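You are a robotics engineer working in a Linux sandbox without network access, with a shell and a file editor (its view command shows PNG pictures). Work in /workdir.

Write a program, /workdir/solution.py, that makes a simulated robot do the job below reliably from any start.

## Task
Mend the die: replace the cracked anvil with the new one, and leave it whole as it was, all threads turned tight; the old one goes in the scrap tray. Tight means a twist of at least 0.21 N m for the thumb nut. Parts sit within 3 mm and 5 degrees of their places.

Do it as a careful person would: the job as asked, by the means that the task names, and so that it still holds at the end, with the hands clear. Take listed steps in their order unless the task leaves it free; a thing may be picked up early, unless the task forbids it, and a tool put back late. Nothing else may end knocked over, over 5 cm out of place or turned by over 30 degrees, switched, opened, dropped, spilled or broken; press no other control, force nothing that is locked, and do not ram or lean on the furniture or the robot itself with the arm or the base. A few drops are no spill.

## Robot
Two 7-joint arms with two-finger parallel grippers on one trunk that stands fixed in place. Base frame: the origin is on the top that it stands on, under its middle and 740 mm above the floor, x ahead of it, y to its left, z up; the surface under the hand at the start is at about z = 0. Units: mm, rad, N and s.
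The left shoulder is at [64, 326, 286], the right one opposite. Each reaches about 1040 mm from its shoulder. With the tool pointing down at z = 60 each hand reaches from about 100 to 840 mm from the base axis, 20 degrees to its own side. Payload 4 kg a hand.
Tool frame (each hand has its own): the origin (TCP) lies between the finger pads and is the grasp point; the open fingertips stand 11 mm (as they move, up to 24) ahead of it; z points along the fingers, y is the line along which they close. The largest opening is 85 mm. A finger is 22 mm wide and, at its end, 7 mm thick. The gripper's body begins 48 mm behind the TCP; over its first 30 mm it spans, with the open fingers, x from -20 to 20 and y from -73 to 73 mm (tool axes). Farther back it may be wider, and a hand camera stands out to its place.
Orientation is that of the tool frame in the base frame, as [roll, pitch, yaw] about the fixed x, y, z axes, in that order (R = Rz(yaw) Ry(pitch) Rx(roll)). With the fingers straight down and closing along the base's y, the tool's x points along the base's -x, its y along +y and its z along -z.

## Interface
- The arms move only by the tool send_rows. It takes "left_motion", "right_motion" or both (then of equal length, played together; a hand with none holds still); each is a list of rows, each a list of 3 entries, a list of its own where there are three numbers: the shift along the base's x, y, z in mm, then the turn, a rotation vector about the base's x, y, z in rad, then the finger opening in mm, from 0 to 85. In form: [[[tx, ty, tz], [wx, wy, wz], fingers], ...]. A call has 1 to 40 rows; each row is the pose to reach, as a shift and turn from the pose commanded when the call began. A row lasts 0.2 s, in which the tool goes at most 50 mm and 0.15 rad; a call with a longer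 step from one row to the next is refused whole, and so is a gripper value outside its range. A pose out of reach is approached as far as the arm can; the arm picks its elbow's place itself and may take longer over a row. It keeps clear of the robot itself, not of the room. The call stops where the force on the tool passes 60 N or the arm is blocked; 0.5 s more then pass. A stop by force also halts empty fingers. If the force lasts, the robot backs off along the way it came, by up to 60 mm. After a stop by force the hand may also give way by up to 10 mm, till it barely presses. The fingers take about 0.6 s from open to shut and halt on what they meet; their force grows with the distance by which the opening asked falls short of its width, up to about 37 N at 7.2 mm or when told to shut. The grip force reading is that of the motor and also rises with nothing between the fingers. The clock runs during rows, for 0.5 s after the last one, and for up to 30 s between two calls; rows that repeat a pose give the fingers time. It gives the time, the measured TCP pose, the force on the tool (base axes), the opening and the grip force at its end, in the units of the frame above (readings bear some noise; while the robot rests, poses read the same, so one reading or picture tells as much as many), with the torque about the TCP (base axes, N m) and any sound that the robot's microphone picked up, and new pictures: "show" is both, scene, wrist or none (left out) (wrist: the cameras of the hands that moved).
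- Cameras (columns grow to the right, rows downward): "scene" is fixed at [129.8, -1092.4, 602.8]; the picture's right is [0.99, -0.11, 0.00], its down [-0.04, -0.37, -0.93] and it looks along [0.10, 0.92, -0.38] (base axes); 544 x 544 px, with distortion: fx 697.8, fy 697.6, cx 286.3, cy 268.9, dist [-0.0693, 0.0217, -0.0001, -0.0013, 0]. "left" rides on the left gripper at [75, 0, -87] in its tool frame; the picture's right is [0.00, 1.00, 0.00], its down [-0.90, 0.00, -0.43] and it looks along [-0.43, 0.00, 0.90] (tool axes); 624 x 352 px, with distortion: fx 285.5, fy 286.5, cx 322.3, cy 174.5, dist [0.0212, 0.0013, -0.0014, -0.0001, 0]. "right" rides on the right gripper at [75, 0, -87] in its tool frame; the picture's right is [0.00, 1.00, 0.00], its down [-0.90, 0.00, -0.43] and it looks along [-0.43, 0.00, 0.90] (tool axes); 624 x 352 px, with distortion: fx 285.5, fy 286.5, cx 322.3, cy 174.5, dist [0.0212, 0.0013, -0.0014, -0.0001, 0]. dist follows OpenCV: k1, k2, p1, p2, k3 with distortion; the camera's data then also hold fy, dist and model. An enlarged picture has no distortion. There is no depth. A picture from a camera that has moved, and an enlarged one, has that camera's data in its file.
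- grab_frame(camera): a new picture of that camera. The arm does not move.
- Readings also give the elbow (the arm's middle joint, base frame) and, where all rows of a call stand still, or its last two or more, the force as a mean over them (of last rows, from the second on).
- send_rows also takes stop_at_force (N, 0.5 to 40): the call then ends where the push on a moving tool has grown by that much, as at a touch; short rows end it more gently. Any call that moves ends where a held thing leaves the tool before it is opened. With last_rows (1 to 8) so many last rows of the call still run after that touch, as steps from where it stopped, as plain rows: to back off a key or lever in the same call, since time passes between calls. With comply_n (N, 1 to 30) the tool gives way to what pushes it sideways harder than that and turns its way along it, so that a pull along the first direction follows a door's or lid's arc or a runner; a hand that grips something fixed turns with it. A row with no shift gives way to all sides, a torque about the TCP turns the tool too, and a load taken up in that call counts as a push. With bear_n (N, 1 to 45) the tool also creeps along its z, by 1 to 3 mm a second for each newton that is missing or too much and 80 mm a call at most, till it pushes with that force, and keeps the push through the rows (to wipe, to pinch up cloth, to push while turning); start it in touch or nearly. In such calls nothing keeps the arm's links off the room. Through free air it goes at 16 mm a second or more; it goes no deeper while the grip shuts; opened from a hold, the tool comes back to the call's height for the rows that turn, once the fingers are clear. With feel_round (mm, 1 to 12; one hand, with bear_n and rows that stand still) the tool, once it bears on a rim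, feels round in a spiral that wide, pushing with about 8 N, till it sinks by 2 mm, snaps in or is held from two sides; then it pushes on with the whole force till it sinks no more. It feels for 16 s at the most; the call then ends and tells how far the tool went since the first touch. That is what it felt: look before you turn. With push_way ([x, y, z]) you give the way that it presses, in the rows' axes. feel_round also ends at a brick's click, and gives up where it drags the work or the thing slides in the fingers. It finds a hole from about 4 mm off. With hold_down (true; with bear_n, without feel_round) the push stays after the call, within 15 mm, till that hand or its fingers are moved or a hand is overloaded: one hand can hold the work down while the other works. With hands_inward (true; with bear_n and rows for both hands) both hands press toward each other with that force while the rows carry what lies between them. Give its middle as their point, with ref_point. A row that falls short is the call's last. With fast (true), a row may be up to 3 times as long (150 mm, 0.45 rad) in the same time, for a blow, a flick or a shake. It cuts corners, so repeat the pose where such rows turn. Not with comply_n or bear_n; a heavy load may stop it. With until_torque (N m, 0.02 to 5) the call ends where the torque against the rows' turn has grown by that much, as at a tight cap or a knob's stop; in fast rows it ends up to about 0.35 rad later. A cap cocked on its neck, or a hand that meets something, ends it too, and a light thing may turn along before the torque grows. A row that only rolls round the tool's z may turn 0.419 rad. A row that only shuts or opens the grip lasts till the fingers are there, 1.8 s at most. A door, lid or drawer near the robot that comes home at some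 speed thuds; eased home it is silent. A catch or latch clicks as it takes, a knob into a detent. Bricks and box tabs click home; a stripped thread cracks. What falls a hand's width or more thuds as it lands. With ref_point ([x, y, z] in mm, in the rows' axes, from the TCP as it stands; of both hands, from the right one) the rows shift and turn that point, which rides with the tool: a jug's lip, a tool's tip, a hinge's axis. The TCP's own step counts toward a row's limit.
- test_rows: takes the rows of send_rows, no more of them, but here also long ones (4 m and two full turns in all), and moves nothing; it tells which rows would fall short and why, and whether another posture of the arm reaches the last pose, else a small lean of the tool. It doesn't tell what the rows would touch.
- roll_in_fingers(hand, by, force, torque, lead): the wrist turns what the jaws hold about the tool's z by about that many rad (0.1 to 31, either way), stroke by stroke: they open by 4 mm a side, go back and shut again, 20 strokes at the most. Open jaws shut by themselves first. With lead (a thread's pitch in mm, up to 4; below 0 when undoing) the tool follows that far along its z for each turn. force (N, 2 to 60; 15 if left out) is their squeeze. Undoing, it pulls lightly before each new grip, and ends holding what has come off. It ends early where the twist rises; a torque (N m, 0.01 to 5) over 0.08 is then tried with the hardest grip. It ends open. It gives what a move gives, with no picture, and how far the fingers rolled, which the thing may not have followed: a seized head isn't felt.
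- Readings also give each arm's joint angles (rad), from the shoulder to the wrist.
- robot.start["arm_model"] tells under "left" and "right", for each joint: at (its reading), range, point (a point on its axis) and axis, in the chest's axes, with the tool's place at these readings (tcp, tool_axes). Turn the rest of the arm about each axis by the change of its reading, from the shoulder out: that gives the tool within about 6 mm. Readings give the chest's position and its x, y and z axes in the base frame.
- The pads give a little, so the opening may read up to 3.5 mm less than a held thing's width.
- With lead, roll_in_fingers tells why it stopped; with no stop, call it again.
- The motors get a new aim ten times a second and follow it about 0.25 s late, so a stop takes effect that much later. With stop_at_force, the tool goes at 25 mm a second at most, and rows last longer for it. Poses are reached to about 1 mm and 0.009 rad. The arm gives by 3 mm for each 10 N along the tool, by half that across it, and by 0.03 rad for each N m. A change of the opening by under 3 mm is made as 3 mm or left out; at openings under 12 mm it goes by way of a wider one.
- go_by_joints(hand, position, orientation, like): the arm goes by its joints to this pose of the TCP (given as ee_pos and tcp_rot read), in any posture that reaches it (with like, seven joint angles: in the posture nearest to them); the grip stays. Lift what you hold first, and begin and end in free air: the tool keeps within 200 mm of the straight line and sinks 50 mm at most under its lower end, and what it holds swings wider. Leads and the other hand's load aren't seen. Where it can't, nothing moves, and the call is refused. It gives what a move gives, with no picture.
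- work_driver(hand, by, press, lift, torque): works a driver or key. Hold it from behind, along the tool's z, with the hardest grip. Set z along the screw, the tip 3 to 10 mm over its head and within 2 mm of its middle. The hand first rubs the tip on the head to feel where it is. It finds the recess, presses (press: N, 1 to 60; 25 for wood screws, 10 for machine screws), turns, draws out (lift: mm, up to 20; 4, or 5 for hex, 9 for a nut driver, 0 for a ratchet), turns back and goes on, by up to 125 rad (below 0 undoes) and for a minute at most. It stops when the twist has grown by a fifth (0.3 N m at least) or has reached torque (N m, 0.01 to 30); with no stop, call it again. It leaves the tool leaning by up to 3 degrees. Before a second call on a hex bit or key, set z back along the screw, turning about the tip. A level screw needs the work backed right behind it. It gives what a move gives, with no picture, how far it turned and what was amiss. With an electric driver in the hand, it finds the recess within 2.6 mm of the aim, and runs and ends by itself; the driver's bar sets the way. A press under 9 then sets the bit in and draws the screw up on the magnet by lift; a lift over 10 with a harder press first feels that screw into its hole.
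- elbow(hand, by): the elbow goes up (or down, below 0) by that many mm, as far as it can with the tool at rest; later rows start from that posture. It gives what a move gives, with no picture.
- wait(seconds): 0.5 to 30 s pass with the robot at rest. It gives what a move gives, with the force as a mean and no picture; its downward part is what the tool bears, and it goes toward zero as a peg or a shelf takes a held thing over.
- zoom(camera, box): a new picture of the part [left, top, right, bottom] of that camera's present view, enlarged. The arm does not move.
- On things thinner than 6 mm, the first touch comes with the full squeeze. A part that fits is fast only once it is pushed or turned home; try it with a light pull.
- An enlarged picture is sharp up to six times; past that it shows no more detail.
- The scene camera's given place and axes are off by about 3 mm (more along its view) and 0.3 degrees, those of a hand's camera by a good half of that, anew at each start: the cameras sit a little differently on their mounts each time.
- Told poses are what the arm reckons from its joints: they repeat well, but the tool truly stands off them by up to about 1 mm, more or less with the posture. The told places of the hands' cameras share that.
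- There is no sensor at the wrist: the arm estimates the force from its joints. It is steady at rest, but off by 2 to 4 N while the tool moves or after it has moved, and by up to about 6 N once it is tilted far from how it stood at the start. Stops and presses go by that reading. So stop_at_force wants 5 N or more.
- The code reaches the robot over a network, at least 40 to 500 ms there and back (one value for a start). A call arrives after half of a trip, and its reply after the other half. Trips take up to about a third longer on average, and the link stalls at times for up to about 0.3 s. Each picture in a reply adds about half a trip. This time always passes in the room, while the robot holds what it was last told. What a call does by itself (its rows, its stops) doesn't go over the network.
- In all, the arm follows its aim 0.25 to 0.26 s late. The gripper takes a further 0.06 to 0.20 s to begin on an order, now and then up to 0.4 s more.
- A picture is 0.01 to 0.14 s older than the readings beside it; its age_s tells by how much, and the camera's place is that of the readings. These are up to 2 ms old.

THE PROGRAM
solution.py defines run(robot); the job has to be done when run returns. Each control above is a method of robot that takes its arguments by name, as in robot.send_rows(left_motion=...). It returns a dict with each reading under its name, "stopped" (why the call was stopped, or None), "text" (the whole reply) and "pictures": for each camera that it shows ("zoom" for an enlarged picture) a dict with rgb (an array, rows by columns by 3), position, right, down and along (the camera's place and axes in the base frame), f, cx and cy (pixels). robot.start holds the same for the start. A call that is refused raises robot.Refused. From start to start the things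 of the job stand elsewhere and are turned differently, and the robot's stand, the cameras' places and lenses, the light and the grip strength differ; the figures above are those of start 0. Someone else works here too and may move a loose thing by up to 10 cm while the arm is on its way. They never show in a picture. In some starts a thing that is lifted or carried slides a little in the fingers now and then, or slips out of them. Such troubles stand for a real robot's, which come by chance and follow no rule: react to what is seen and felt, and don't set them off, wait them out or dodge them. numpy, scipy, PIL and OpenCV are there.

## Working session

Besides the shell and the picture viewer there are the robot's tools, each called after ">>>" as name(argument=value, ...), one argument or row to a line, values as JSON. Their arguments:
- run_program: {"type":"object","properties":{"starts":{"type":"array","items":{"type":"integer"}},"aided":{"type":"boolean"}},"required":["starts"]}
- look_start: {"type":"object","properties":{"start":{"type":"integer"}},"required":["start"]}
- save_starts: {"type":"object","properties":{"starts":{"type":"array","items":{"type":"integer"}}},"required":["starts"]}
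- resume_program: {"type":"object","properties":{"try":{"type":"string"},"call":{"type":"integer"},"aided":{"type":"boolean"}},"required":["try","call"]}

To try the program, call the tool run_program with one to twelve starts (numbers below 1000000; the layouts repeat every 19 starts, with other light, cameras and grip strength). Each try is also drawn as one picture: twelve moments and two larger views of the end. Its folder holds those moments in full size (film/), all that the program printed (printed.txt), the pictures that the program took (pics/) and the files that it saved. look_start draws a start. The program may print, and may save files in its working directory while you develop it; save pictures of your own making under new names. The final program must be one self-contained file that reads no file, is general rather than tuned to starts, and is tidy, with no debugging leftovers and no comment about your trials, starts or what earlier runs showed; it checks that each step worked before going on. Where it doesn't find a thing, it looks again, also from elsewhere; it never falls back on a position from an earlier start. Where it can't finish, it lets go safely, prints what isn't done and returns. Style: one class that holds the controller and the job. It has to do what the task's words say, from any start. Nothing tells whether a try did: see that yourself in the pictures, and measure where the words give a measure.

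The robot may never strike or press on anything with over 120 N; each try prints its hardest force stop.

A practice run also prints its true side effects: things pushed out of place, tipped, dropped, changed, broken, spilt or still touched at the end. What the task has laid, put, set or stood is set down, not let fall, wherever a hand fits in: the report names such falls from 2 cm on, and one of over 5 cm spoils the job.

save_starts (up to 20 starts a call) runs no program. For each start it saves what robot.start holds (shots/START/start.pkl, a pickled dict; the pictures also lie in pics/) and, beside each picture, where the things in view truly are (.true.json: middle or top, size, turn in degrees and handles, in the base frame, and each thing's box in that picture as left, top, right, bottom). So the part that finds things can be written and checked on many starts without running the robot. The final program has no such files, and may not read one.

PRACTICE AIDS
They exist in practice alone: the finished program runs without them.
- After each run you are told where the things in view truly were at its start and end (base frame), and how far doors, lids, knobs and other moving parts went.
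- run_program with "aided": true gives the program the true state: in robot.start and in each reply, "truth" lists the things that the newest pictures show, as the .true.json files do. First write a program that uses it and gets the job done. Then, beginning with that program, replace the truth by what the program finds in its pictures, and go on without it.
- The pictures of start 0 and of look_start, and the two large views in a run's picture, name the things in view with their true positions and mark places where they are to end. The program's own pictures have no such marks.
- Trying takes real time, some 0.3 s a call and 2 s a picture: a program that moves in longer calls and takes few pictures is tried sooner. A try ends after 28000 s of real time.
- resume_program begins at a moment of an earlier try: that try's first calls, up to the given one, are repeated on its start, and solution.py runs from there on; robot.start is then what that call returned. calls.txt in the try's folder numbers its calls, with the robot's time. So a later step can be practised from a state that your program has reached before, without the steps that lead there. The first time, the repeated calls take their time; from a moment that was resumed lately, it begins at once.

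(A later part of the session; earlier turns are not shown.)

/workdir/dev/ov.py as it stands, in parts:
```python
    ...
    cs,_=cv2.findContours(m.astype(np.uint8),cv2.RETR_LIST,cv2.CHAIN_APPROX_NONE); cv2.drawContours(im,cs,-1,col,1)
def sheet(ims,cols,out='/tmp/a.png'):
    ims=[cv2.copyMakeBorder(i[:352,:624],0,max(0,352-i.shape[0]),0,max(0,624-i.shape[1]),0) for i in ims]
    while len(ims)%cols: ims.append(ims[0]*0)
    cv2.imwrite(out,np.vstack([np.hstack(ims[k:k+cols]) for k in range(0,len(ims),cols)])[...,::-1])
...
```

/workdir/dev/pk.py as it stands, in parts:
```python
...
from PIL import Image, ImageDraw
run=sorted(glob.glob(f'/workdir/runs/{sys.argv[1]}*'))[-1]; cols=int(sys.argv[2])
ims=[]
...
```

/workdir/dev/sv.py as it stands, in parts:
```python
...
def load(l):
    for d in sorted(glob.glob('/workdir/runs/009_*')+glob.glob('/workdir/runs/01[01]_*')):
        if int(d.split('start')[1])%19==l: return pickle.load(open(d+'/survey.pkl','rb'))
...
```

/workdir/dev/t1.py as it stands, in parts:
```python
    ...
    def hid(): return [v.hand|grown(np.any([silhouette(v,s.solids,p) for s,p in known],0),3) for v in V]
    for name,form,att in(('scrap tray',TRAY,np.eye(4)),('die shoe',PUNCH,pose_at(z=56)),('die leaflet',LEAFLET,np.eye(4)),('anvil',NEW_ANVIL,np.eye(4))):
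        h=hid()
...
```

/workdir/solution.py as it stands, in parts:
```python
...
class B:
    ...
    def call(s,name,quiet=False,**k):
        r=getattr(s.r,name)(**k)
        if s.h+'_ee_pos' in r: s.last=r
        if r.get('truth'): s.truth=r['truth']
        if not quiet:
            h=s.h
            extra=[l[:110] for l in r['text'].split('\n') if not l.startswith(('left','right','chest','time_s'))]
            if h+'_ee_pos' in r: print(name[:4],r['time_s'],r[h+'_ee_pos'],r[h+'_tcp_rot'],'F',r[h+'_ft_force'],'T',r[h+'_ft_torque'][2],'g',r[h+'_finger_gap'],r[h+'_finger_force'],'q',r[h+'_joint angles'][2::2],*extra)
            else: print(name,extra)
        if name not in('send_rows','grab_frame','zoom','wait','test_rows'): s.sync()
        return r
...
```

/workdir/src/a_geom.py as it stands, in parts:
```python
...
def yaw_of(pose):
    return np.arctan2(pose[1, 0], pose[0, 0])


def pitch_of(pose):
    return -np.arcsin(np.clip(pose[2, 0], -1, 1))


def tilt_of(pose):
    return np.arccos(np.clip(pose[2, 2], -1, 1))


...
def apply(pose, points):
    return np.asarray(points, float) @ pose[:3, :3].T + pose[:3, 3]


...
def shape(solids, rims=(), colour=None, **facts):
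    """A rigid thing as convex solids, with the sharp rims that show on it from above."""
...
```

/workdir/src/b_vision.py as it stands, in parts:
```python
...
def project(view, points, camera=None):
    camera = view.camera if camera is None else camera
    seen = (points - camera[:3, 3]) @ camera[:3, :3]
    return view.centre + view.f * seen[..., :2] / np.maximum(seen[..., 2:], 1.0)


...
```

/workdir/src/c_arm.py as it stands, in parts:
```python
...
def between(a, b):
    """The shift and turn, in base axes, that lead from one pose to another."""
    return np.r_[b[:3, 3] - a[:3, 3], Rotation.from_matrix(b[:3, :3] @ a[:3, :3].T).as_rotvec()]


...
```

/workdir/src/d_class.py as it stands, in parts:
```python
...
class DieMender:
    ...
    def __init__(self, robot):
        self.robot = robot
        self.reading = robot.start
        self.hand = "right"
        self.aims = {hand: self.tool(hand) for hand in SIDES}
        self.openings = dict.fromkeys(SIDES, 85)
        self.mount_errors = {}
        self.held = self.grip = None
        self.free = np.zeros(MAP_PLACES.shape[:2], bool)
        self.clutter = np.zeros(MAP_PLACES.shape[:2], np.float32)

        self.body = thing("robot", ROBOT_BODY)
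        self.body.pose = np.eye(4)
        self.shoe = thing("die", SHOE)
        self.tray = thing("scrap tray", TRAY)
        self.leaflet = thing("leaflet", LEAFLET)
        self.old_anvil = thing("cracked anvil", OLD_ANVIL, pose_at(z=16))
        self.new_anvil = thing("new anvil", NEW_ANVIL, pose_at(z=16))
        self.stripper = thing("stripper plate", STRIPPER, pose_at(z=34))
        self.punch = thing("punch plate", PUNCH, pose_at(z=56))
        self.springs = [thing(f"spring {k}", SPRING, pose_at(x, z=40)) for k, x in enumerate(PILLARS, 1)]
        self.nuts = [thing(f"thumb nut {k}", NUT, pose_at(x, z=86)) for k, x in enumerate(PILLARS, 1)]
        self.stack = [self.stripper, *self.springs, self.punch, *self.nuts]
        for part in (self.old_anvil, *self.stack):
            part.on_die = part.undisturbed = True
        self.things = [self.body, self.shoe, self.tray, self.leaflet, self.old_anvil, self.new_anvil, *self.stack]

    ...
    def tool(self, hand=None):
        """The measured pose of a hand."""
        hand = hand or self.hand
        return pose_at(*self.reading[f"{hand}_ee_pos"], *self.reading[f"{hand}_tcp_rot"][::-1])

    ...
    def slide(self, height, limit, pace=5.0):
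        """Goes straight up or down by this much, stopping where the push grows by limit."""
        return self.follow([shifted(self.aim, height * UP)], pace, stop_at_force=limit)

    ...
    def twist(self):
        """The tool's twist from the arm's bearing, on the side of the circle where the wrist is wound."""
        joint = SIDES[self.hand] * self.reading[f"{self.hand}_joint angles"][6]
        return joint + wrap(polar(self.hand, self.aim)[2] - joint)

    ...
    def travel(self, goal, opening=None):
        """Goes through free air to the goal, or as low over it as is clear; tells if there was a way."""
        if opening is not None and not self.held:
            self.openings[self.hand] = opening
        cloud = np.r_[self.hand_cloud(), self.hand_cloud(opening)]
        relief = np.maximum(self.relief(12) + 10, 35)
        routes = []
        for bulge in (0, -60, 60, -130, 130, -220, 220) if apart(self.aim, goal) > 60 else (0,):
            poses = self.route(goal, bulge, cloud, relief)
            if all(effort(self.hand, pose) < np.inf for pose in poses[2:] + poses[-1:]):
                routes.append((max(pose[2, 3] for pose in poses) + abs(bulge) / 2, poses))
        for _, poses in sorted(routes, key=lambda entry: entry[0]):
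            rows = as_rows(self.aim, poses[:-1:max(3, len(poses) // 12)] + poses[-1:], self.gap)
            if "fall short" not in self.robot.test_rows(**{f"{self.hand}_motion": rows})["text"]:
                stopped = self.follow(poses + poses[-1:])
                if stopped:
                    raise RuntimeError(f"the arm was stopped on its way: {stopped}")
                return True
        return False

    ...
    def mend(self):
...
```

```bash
        part.pose = wanted
        if not self.peer(apply(wanted, [0, 0, part.shape.height]), 180, twist, lean):
            return False
        spread = (0.5, 0.5, 3, 0, 0, 0 if part.shape.round else 0.01)
        return self.measure([self.look(part)], [part], spread) and abs(part.pose[2, 3] - wanted[2, 3]) < 2

    def insert(self, part):
        """Lowers the held part into the pocket or over the pillars, as far as it goes without turning."""
        rest = THREAD_LENGTH if part.shape is NUT else 0.0
        entry = self.guided_length(part)
        tool = self.over_seat(part, self.hand, self.grip)[1]
        aside = 55 if part in (self.stripper, self.punch) else 0
        mouth = apply(self.shoe.pose @ part.seat, [0, 0, entry])
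        if not (self.peer(mouth, 205, *polar(self.hand, tool)[2:], aside) and self.measure_die([self.look(self.shoe)])):
            self.search(self.shoe)
            raise RuntimeError("the die was not where it had been")
        width = 0.9 if part is self.new_anvil else 1.8
        for offset in np.r_[[[0, 0]], ring(width, corners=6), ring(2 * width, corners=8)]:
            self.go_over(self.over_seat(part, self.hand, self.grip)[1], entry + 14)
            self.measure_grip()
            tool = shifted(self.over_seat(part, self.hand, self.grip)[1], np.r_[offset, 0])
            self.creep_to(shifted(tool, (entry + 2) * UP))
            self.slide(-7, 6, pace=1.5)
            for _ in range(3):
                above = self.tool()[2, 3] - tool[2, 3]
                if above > entry - 2.5:
                    break
                if above > rest + 8:
                    self.slide(rest + 6 - above, 14, pace=4)
                    above = self.tool()[2, 3] - tool[2, 3]
                self.slide(rest - 5 - above, 8, pace=2)
                if self.tool()[2, 3] - tool[2, 3] < rest + 2:
                    return
            self.slide(entry + 6 - (self.tool()[2, 3] - tool[2, 3]), 25)
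        raise RuntimeError(f"the {part.name} does not go onto its seat")

    # ------------------------------------------------------------ the steps of the job

    def take_off(self, part):
        if part.on_die or part.pose is None and self.held is None:
            self.pick(part)
        if self.held:
            self.put_aside()

    def scrap(self, part):
        if self.tray.pose is None:
            self.search(self.tray)
        self.fetch(part, self.over_tray, self.tray.pose)
        for _ in range(3):
            tool = self.over_tray(part, self.hand, self.grip)[1]
            before = self.tray.pose
            if tool is None or not self.peer(before[:3, 3], 290, *polar(self.hand, tool)[2:]):
                raise RuntimeError("the scrap tray is out of reach")
            self.tray.pose = self.spot(TRAY, [self.look()], before[:3, 3], ignore=[self.tray])
            if self.tray.pose is None:
                self.tray.pose = before
                self.search(self.tray)
            elif apart(before, self.tray.pose) < 15:
                break
        self.go_over(self.over_tray(part, self.hand, self.grip)[1], 45)
        self.measure_grip()
        self.set_down(self.over_tray(part, self.hand, self.grip)[1])
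        self.let_go(12)
        if not self.peer(self.tray.pose[:3, 3], 260, *polar(self.hand, self.aim)[2:]):
            raise RuntimeError("no way to look into the scrap tray")
        pose = self.spot(OLD_ANVIL, [self.look()], self.tray.pose[:3, 3], [pose_at(z=TRAY_FLOOR)], [self.tray, part])
        if pose is None or apart(pose, self.tray.pose) > 50:
            part.last_seen, part.pose = part.pose[:3, 3], None
            raise RuntimeError("the cracked anvil is not to be seen in the tray")
        part.pose = pose

    def put_on(self, part):
        self.fetch(part, self.over_seat, self.shoe.pose)
        self.insert(part)
        self.let_go()
        part.on_die = True
        if not self.sits(part, THREAD_LENGTH if part.shape is NUT else 0):
            raise RuntimeError(f"the {part.name} does not sit on its seat")

    def tighten(self, nut):
        """Runs a nut down its stud and turns it tight."""
        height = nut.pose[2, 3] - (self.shoe.pose @ nut.seat)[2, 3]
        nut.pose = self.shoe.pose @ nut.seat
        self.grip_nut(nut, STROKE_LIMIT, height)
        for _ in range(int(height / THREAD_PITCH * PI / STROKE_LIMIT)):
            self.close_on(nut)
            self.roll_to(-STROKE_LIMIT, THREAD_PITCH)
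            self.set_fingers(40)
            self.roll_to(STROKE_LIMIT)
        for _ in range(3):
            stopped = self.command("roll_in_fingers", hand=self.hand, by=8, force=30, lead=THREAD_PITCH, torque=0.45)
            if stopped and "torque asked" in stopped:
                break
        else:
            raise RuntimeError(f"the {nut.name} does not get tight")
        self.set_fingers(45)
        self.slide(30, 15)
        if not self.sits(nut):
            raise RuntimeError(f"the {nut.name} is not down on the plate")

    def persist(self, step, *parts):
        for _ in range(5):
            try:
                return step(*parts)
            except (RuntimeError, self.robot.Refused) as trouble:
                print(f"Setback: {trouble}.")
                if not self.held:
                    self.set_fingers(min(85, self.gap + 16))
                self.slide(30, 25)
        raise RuntimeError("too many setbacks")

    def mend(self):
        self.survey()
        self.persist(self.calibrate)
        for part in reversed(self.stack):
            self.persist(self.take_off, part)
        self.persist(self.scrap, self.old_anvil)
        for part in (self.new_anvil, *self.stack):
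            self.persist(self.put_on, part)
            if part.shape is NUT:
                self.persist(self.tighten, part)
        self.withdraw()


def run(robot):
    DieMender(robot).mend()
E
python - <<'E'
s=open('a_geom.py').read()
s=s.replace("from scipy.spatial import ConvexHull","from scipy.ndimage import maximum_filter1d\nfrom scipy.spatial import ConvexHull")
s=s.replace("""UPPER_ARM, FOREARM""","""CAMERA_IN_TOOL = pose_at(75, 0, -87, 0, -0.445) @ pose_at(yaw=PI / 2)
UPPER_ARM, FOREARM""",1)
s=s.replace("""    return np.arctan2(-pose[0, 1], pose[1, 1]) if pose[2, 2] > 0 else np.arctan2(pose[1, 0], pose[0, 0])""","""    return np.arctan2(pose[1, 0], pose[0, 0])""")
s=s.replace("tips=2.5","tips=3.2")
open('a_geom.py','w').write(s)
s=open('b_vision.py').read()
s=s.replace('''def blocked(points, eye, thing):
    """Which points the thing hides from the eye."""
    inverse = np.linalg.inv(thing.pose)''','''def blocked(points, eye, form, pose):
    """Which points a shape in this pose hides from the eye."""
    inverse = np.linalg.inv(pose)''').replace("in thing.shape.planes","in form.planes")
open('b_vision.py','w').write(s)
E
cat a_geom.py b_vision.py c_arm.py d_class.py > /tmp/s.py; cd /tmp; python -c "
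import s,time,numpy as np,pickle
print(s.CAMERA_IN_TOOL.round(3))
st=pickle.load(open('/workdir/shots/1/start.pkl','rb'))
class R: start=st
m=s.DieMender(R); print((np.linalg.inv(m.tool())@m.as_view(st['pictures']['right']).camera).round(3))"
```

```text
[[  0.     -0.903  -0.43   75.   ]
 [  1.      0.      0.      0.   ]
 [  0.     -0.43    0.903 -87.   ]
 [  0.      0.      0.      1.   ]]
[[ 1.00e-03 -9.03e-01 -4.30e-01  7.46e+01]
 [ 1.00e+00  1.00e-03 -0.00e+00  5.80e-02]
 [ 0.00e+00 -4.30e-01  9.03e-01 -8.76e+01]
 [ 0.00e+00  0.00e+00  0.00e+00  1.00e+00]]
```

```bash
cd /workdir; cat > src/z_dev.py <<'E'


# ======================= DEV ONLY
import traceback, pickle, time, builtins
LOG = open("log.txt", "w")
def log(*a):
    LOG.write(" ".join(np.array2string(np.round(x, 2), separator=",", max_line_width=300, suppress_small=True).replace(" ", "") if isinstance(x, np.ndarray) else (f"{x:.2f}" if isinstance(x, float) else str(x)) for x in a) + "\n"); LOG.flush()
def brief(p):
    return None if p is None else np.r_[p[:3, 3], np.degrees([yaw_of(p), pitch_of(p)])]
class Spy:
    def __init__(s, robot):
        s.r = robot; s.start = robot.start; s.Refused = robot.Refused; s.n = 0; s.truth = None; s.t = 0
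    def __getattr__(s, name):
        def call(**k):
            s.n += 1
            try: r = getattr(s.r, name)(**k)
            except s.Refused as e:
                log("   REFUSED", name, e); raise
            if r.get("truth"): s.truth = r["truth"]
            s.t = r.get("time_s", s.t)
            if name == "test_rows" and "fall short" in r["text"]: log("   #", s.n, "test_rows:", r["text"][:260].replace("\n", " "))
            return r
        return call
class Dev(DieMender):
    pics = 0
    def command(self, control, ends_at=None, **k):
        try:
            return super().command(control, ends_at, **k)
        finally:
            r, h = self.reading, self.hand
            extra = [l[:200] for l in r["text"].split("\n") if not l.startswith(("left", "right", "chest", "time_s"))]
            n = len(k.get(h + "_motion", []))
            log("   #", self.robot.n, f"t{r['time_s']:.0f}", h[0], control[:4], n, k.get("stop_at_force", ""), brief(self.tool()), "err", between(self.aim, self.tool())[:3], "F", np.array(r[h + "_ft_force"]), "T", r[h + "_ft_torque"][2], "g", self.gap, "q3,7", np.array(r[h + "_joint angles"])[[2, 6]], *extra)
    def look(self, item=None):
        v = super().look(item); Dev.pics += 1; v.id = Dev.pics
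        pickle.dump(dict(rgb=v.rgb, camera=v.camera, f=v.f, centre=v.centre, tool=self.tool(), gap=self.gap, held=self.held and self.held.name, truth=self.robot.truth, poses={t.name: t.pose for t in self.things}, on_die=[t.name for t in self.things if t.on_die]), open(f"v{v.id:03d}.pkl", "wb"))
        return v
    def true_of(self, item):
        key = {"die": "die shoe", "new anvil": "anvil", "leaflet": "die leaflet"}.get(item.name, item.name.rstrip(" 12").replace("spring", "die spring"))
        c = [t for t in self.robot.truth or [] if t["name"] == key]
        if item.pose is not None: c.sort(key=lambda t: np.hypot(*(np.array(t["centre"][:2]) - item.pose[:2, 3])))
        return [(*map(int, t["centre"][:2]), int(t["foot_top_z"][0]), int(t["yaw"]), t["tilt"]) for t in c[:1]]
    def measure(self, views, items, spread, axes=np.eye(3)):
        t0 = time.process_time(); ok = super().measure(views, items, spread, axes); m, st = self.last_match
        log("  MEAS", [v.id for v in views], items[0].name, ok, float(m), "d", st[:3], np.degrees(st[3:6]), *(("mount", st[6:9], np.degrees(st[9:])) if st[6:].any() else ()), "->", brief(items[0].pose), "true", self.true_of(items[0]), f"{time.process_time()-t0:.1f}s")
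        v = views[-1]; im = v.rgb.copy(); im[v.fingers] //= 2
        for it in items:
            for u, w in project(v, apply(it.pose, it.shape.rim_points)):
                if 0 <= u < im.shape[1] - 1 and 0 <= w < im.shape[0] - 1: cv2.circle(im, (int(round(u * 8)), int(round(w * 8))), 8, (255, 0, 255) if ok else (0, 255, 255), -1, shift=3)
        cv2.putText(im, f"{v.id} {items[0].name} {m:.2f}", (4, 14), 0, 0.5, (255, 255, 255))
        cv2.imwrite(f"m{v.id:03d}.jpg", im[..., ::-1])
        return ok
    def measure_grip(self):
        super().measure_grip(); log("  GRIP", self.grip[:3, 3], np.degrees(pitch_of(self.grip)))
    def spot(self, form, views, *a, **k):
        p = super().spot(form, views, *a, **k); log("  SPOT", [v.id for v in views], form.colour, brief(p), None if p is None else float(np.degrees(tilt_of(p)))); return p
    def persist(self, step, *parts):
        log("STEP", step.__name__, *[p.name for p in parts], "#", self.robot.n)
        return super().persist(step, *parts)
def print(*a):
    log("PRINT", *a); builtins.print(*a)
def run(robot):
    spy = Spy(robot)
    try: Dev(spy).mend()
    except Exception: print(traceback.format_exc()[-700:])
    builtins.print("end", spy.t, spy.n)
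E
cat > dev/build.sh <<'E'
#!/bin/bash
# build.sh dev|final
cd /workdir/src
if [ "$1" = final ]; then cat a_geom.py b_vision.py c_arm.py d_class.py | grep -v 'self.last_match' > ../solution.py
else cat a_geom.py b_vision.py c_arm.py d_class.py z_dev.py > ../solution.py; fi
python -m py_compile ../solution.py && wc -l ../solution.py
E
chmod +x dev/build.sh; dev/build.sh dev
cat > dev/ms.py <<'E'
# ms.py RUNGLOB cols ids... -> /tmp/a.png (overlay jpg if there, else raw view)
import sys,glob,pickle,os,cv2,numpy as np
run=sorted(glob.glob(f'/workdir/runs/{sys.argv[1]}'))[-1]; cols=int(sys.argv[2]); ids=[]
for a in sys.argv[3:]:
    ids+=range(int(a.split('-')[0]),int(a.split('-')[-1])+1)
ims=[]
for i in ids:
    if os.path.exists(f'{run}/m{i:03d}.jpg'): im=cv2.imread(f'{run}/m{i:03d}.jpg')
    elif os.path.exists(f'{run}/v{i:03d}.pkl'): im=pickle.load(open(f'{run}/v{i:03d}.pkl','rb'))['rgb'][...,::-1].copy(); cv2.putText(im,str(i),(4,14),0,.5,(255,255,255))
    else: continue
    im=cv2.copyMakeBorder(im[:352,:624],0,max(0,352-im.shape[0]),0,max(0,624-im.shape[1]),0)
    ims.append(im if cols<=3 else cv2.resize(im,None,fx=3/cols,fy=3/cols,interpolation=cv2.INTER_AREA))
while len(ims)%cols: ims.append(ims[0]*0)
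cv2.imwrite('/tmp/a.png',np.vstack([np.hstack(ims[k:k+cols]) for k in range(0,len(ims),cols)]))
E
```

```text
1257 ../solution.py
```

>>> run_program(
  starts=[1],
  aided=true,
)

```text
start 1: the program ran to its end; ended at 42 s after 13 calls; force stops 0; side effects: none; picture: runs/012_start1/film.png
truly, at the start (base frame, mm): die shoe middle [540.0, -41.0, 50.0], turned 67.0 degrees; anvil middle [527.0, -180.0, 14.0], turned -8.0 degrees; stripper plate middle [540.0, -41.0, 37.0], turned 67.0 degrees; die spring middle [516.0, -98.0, 56.0], turned 67.0 degrees; die spring middle [564.0, 17.0, 56.0], turned 67.0 degrees; punch plate middle [540.0, -41.0, 71.0], turned 67.0 degrees; thumb nut middle [516.0, -98.0, 94.0], turned 67.0 degrees; thumb nut middle [564.0, 17.0, 94.0], turned 67.0 degrees; cracked anvil middle [540.0, -41.0, 29.0], turned 67.0 degrees; scrap tray inside top [558.0, 151.0, 4.0], turned 91.0 degrees; scrap tray middle [558.0, 151.0, 14.0], turned 91.0 degrees; die leaflet middle [209.0, -13.0, 133.0], turned 106.0 degrees; stripper rest middle [505.0, -270.0, 6.0], turned 90.0 degrees
truly, at the end (base frame, mm): die shoe middle [540.0, -41.0, 50.0], turned 67.0 degrees; anvil middle [527.0, -180.0, 14.0], turned -8.0 degrees; stripper plate middle [540.0, -41.0, 37.0], turned 67.0 degrees; die spring middle [516.0, -98.0, 56.0], turned 67.0 degrees; die spring middle [564.0, 17.0, 56.0], turned 67.0 degrees; punch plate middle [540.0, -41.0, 71.0], turned 67.0 degrees; thumb nut middle [516.0, -98.0, 94.0], turned 67.0 degrees; thumb nut middle [564.0, 17.0, 94.0], turned 67.0 degrees; cracked anvil middle [540.0, -41.0, 29.0], turned 67.0 degrees; scrap tray inside top [558.0, 151.0, 4.0], turned 91.0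 degrees
IDES[self.hand], distance, 0, 0, 440), 85):
       ~~~~~~~~~~~^^^^^^^^^^^^^^^^^^^^^^^^^^^^^^^^^^^^^^^^^^^^^^^^^^^^^^^^^^^^^^^^^^^^^^^^^
  File "solution.py", line 608, in travel
    if "fall short" not in self.robot.test_rows(**{f"{self.hand}_motion": rows})["text"]:
                           ~~~~~~~~~~~~~~~~~~~~^^^^^^^^^^^^^^^^^^^^^^^^^^^^^^^^^
  File "solution.py", line 1207, in call
    try: r = getattr(s.r, name)(**k)
             ~~~~~~~~~~~~~~~~~~^^^^^
           ~~~~~~~~~~~~^^
Refused: 85.2 is not a number from 0 to 85

end 37.8 13
```

```bash
cd /workdir; sed -i 's/poses\[-1:\], self.gap)/poses[-1:], self.openings[self.hand])/' src/d_class.py; dev/build.sh dev; cat runs/012_start1/log.txt
```

```text
1257 ../solution.py
   # 1 t1 l send 4  [440.5,130.,420.2,-179.97,0.11] err [-0.5,-0.1,0.2] F [1.1,-1.1,-1.3] T 0.10 g 85.20 q3,7 [-0.67,2.47]
   # 2 t3 r send 3  [434.1,-148.9,420.1,-179.79,-0.] err [-0.6,-0.3,0.1] F [3.,-0.6,-0.7] T -0.13 g 85.20 q3,7 [-0.71,2.51]
   # 3 t15 r go_b 0  [449.9,-299.8,459.9,-89.9,-0.11] err [0.,0.,0.] F [0.2,-0.6,1.8] T 0.01 g 85.20 q3,7 [0.07,-1.63]
   # 4 t28 l go_b 0  [450.3,299.6,459.7,89.9,-0.23] err [0.,0.,0.] F [1.3,0.3,0.5] T 0.08 g 85.20 q3,7 [0.07,-1.63]
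   # 6 t30 l send 8  [449.3,49.4,460.,90.01,-0.29] err [-1.,-0.2,0.3] F [0.2,0.7,-1.4] T 0.21 g 85.20 q3,7 [-0.1,-2.22]
   # 8 t33 l send 8  [449.7,300.4,460.,90.01,-0.] err [-0.6,0.8,0.3] F [0.2,0.,-1.2] T 0.01 g 85.20 q3,7 [0.04,-1.64]
   # 10 t35 r send 8  [450.3,-49.5,459.6,-89.9,-0.23] err [0.4,0.3,-0.3] F [1.4,0.1,-0.8] T 0.03 g 85.20 q3,7 [-0.1,-2.22]
   # 12 t38 r send 8  [449.6,-300.3,460.1,-89.9,-0.] err [-0.3,-0.5,0.2] F [1.2,-0.5,1.3] T -0.05 g 85.20 q3,7 [0.04,-1.63]
  SPOT [1, 2, 3, 4] red [557.3,153.17,0.,92.15,-0.] 0.00
  SPOT [1, 2, 3, 4] red [538.6,-41.74,56.,67.16,-0.] 0.00
  SPOT [1, 2, 3, 4] paper [210.07,-11.95,0.,-73.53,-0.] 0.00
  SPOT [1, 2, 3, 4] steel [528.61,-180.22,0.,-8.59,-0.] 0.00
   REFUSED test_rows 85.2 is not a number from 0 to 85
PRINT IDES[self.hand], distance, 0, 0, 440), 85):
       ~~~~~~~~~~~^^^^^^^^^^^^^^^^^^^^^^^^^^^^^^^^^^^^^^^^^^^^^^^^^^^^^^^^^^^^^^^^^^^^^^^^^
  File "solution.py", line 608, in travel
    if "fall short" not in self.robot.test_rows(**{f"{self.hand}_motion": rows})["text"]:
                           ~~~~~~~~~~~~~~~~~~~~^^^^^^^^^^^^^^^^^^^^^^^^^^^^^^^^^
  File "solution.py", line 1207, in call
    try: r = getattr(s.r, name)(**k)
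             ~~~~~~~~~~~~~~~~~~^^^^^
           ~~~~~~~~~~~~^^
Refused: 85.2 is not a number from 0 to 85
```

>>> run_program(
  starts=[1],
  aided=true,
)

```text
start 1: the program ran to its end; ended at 387 s after 186 calls; force stops 0; side effects: die spring1 is still touched; picture: runs/013_start1/film.png
truly, at the start (base frame, mm): die shoe middle [540.0, -41.0, 50.0], turned 67.0 degrees; anvil middle [527.0, -180.0, 14.0], turned -8.0 degrees; stripper plate middle [540.0, -41.0, 37.0], turned 67.0 degrees; die spring middle [516.0, -98.0, 56.0], turned 67.0 degrees; die spring middle [564.0, 17.0, 56.0], turned 67.0 degrees; punch plate middle [540.0, -41.0, 71.0], turned 67.0 degrees; thumb nut middle [516.0, -98.0, 94.0], turned 67.0 degrees; thumb nut middle [564.0, 17.0, 94.0], turned 67.0 degrees; cracked anvil middle [540.0, -41.0, 29.0], turned 67.0 degrees; scrap tray inside top [558.0, 151.0, 4.0], turned 91.0 degrees; scrap tray middle [558.0, 151.0, 14.0], turned 91.0 degrees; die leaflet middle [209.0, -13.0, 133.0], turned 106.0 degrees; stripper rest middle [505.0, -270.0, 6.0], turned 90.0 degrees
truly, at the end (base frame, mm): die shoe middle [540.0, -41.0, 50.0], turned 67.0 degrees; anvil middle [527.0, -180.0, 14.0], turned -8.0 degrees; stripper plate middle [540.0, -41.0, 37.0], turned 67.0 degrees; die spring middle [516.0, -98.0, 56.0], turned 67.0 degrees; die spring middle [468.0, 70.0, 47.0], turned 70.0 degrees; punch plate middle [380.0, -29.0, 15.0], turned 112.0 degrees; thumb nut middle [620.0, -112.0, 8.0], turned -151.0 degrees; thumb nut middle [453.0, 7.0, 8.0], turned -139.0 degrees; cracked anvil middle [540.0, -41.0, 30.0], turned 67.0 degrees; scrap tray inside top [558.0, 151.0, 4.0], turned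 91.0 degrees; scrap tray middle [558.0, 151.0, 14.0], turned 91.0 degrees; die leaflet middle [209.0, -13.0, 133.0], turned 106.0 degrees; stripper rest middle [505.0, -270.0, 6.0], turned 90.0 degrees
Setback: the spring 2 did not touch down where expected.
Setback: the spring 2 did not touch down where expected.
Setback: the spring 2 did not touch down where expected.
Setback: the spring 2 did not touch down where expected.
Setback: the spring 2 did not touch down where expected.
Traceback (most recent call last):
  File "solution.py", line 1255, in run
    try: Dev(spy).mend()
         ~~~~~~~~~~~~~^^
  File "solution.py", line 1181, in mend
    self.persist(self.take_off, part)
    ~~~~~~~~~~~~^^^^^^^^^^^^^^^^^^^^^
  File "solution.py", line 1250, in persist
    return super().persist(step, *parts)
           ~~~~~~~~~~~~~~~^^^^^^^^^^^^^^
  File "solution.py", line 1175, in persist
    raise RuntimeError("too many setbacks")
RuntimeError: too many setbacks

end 386.6 186
```

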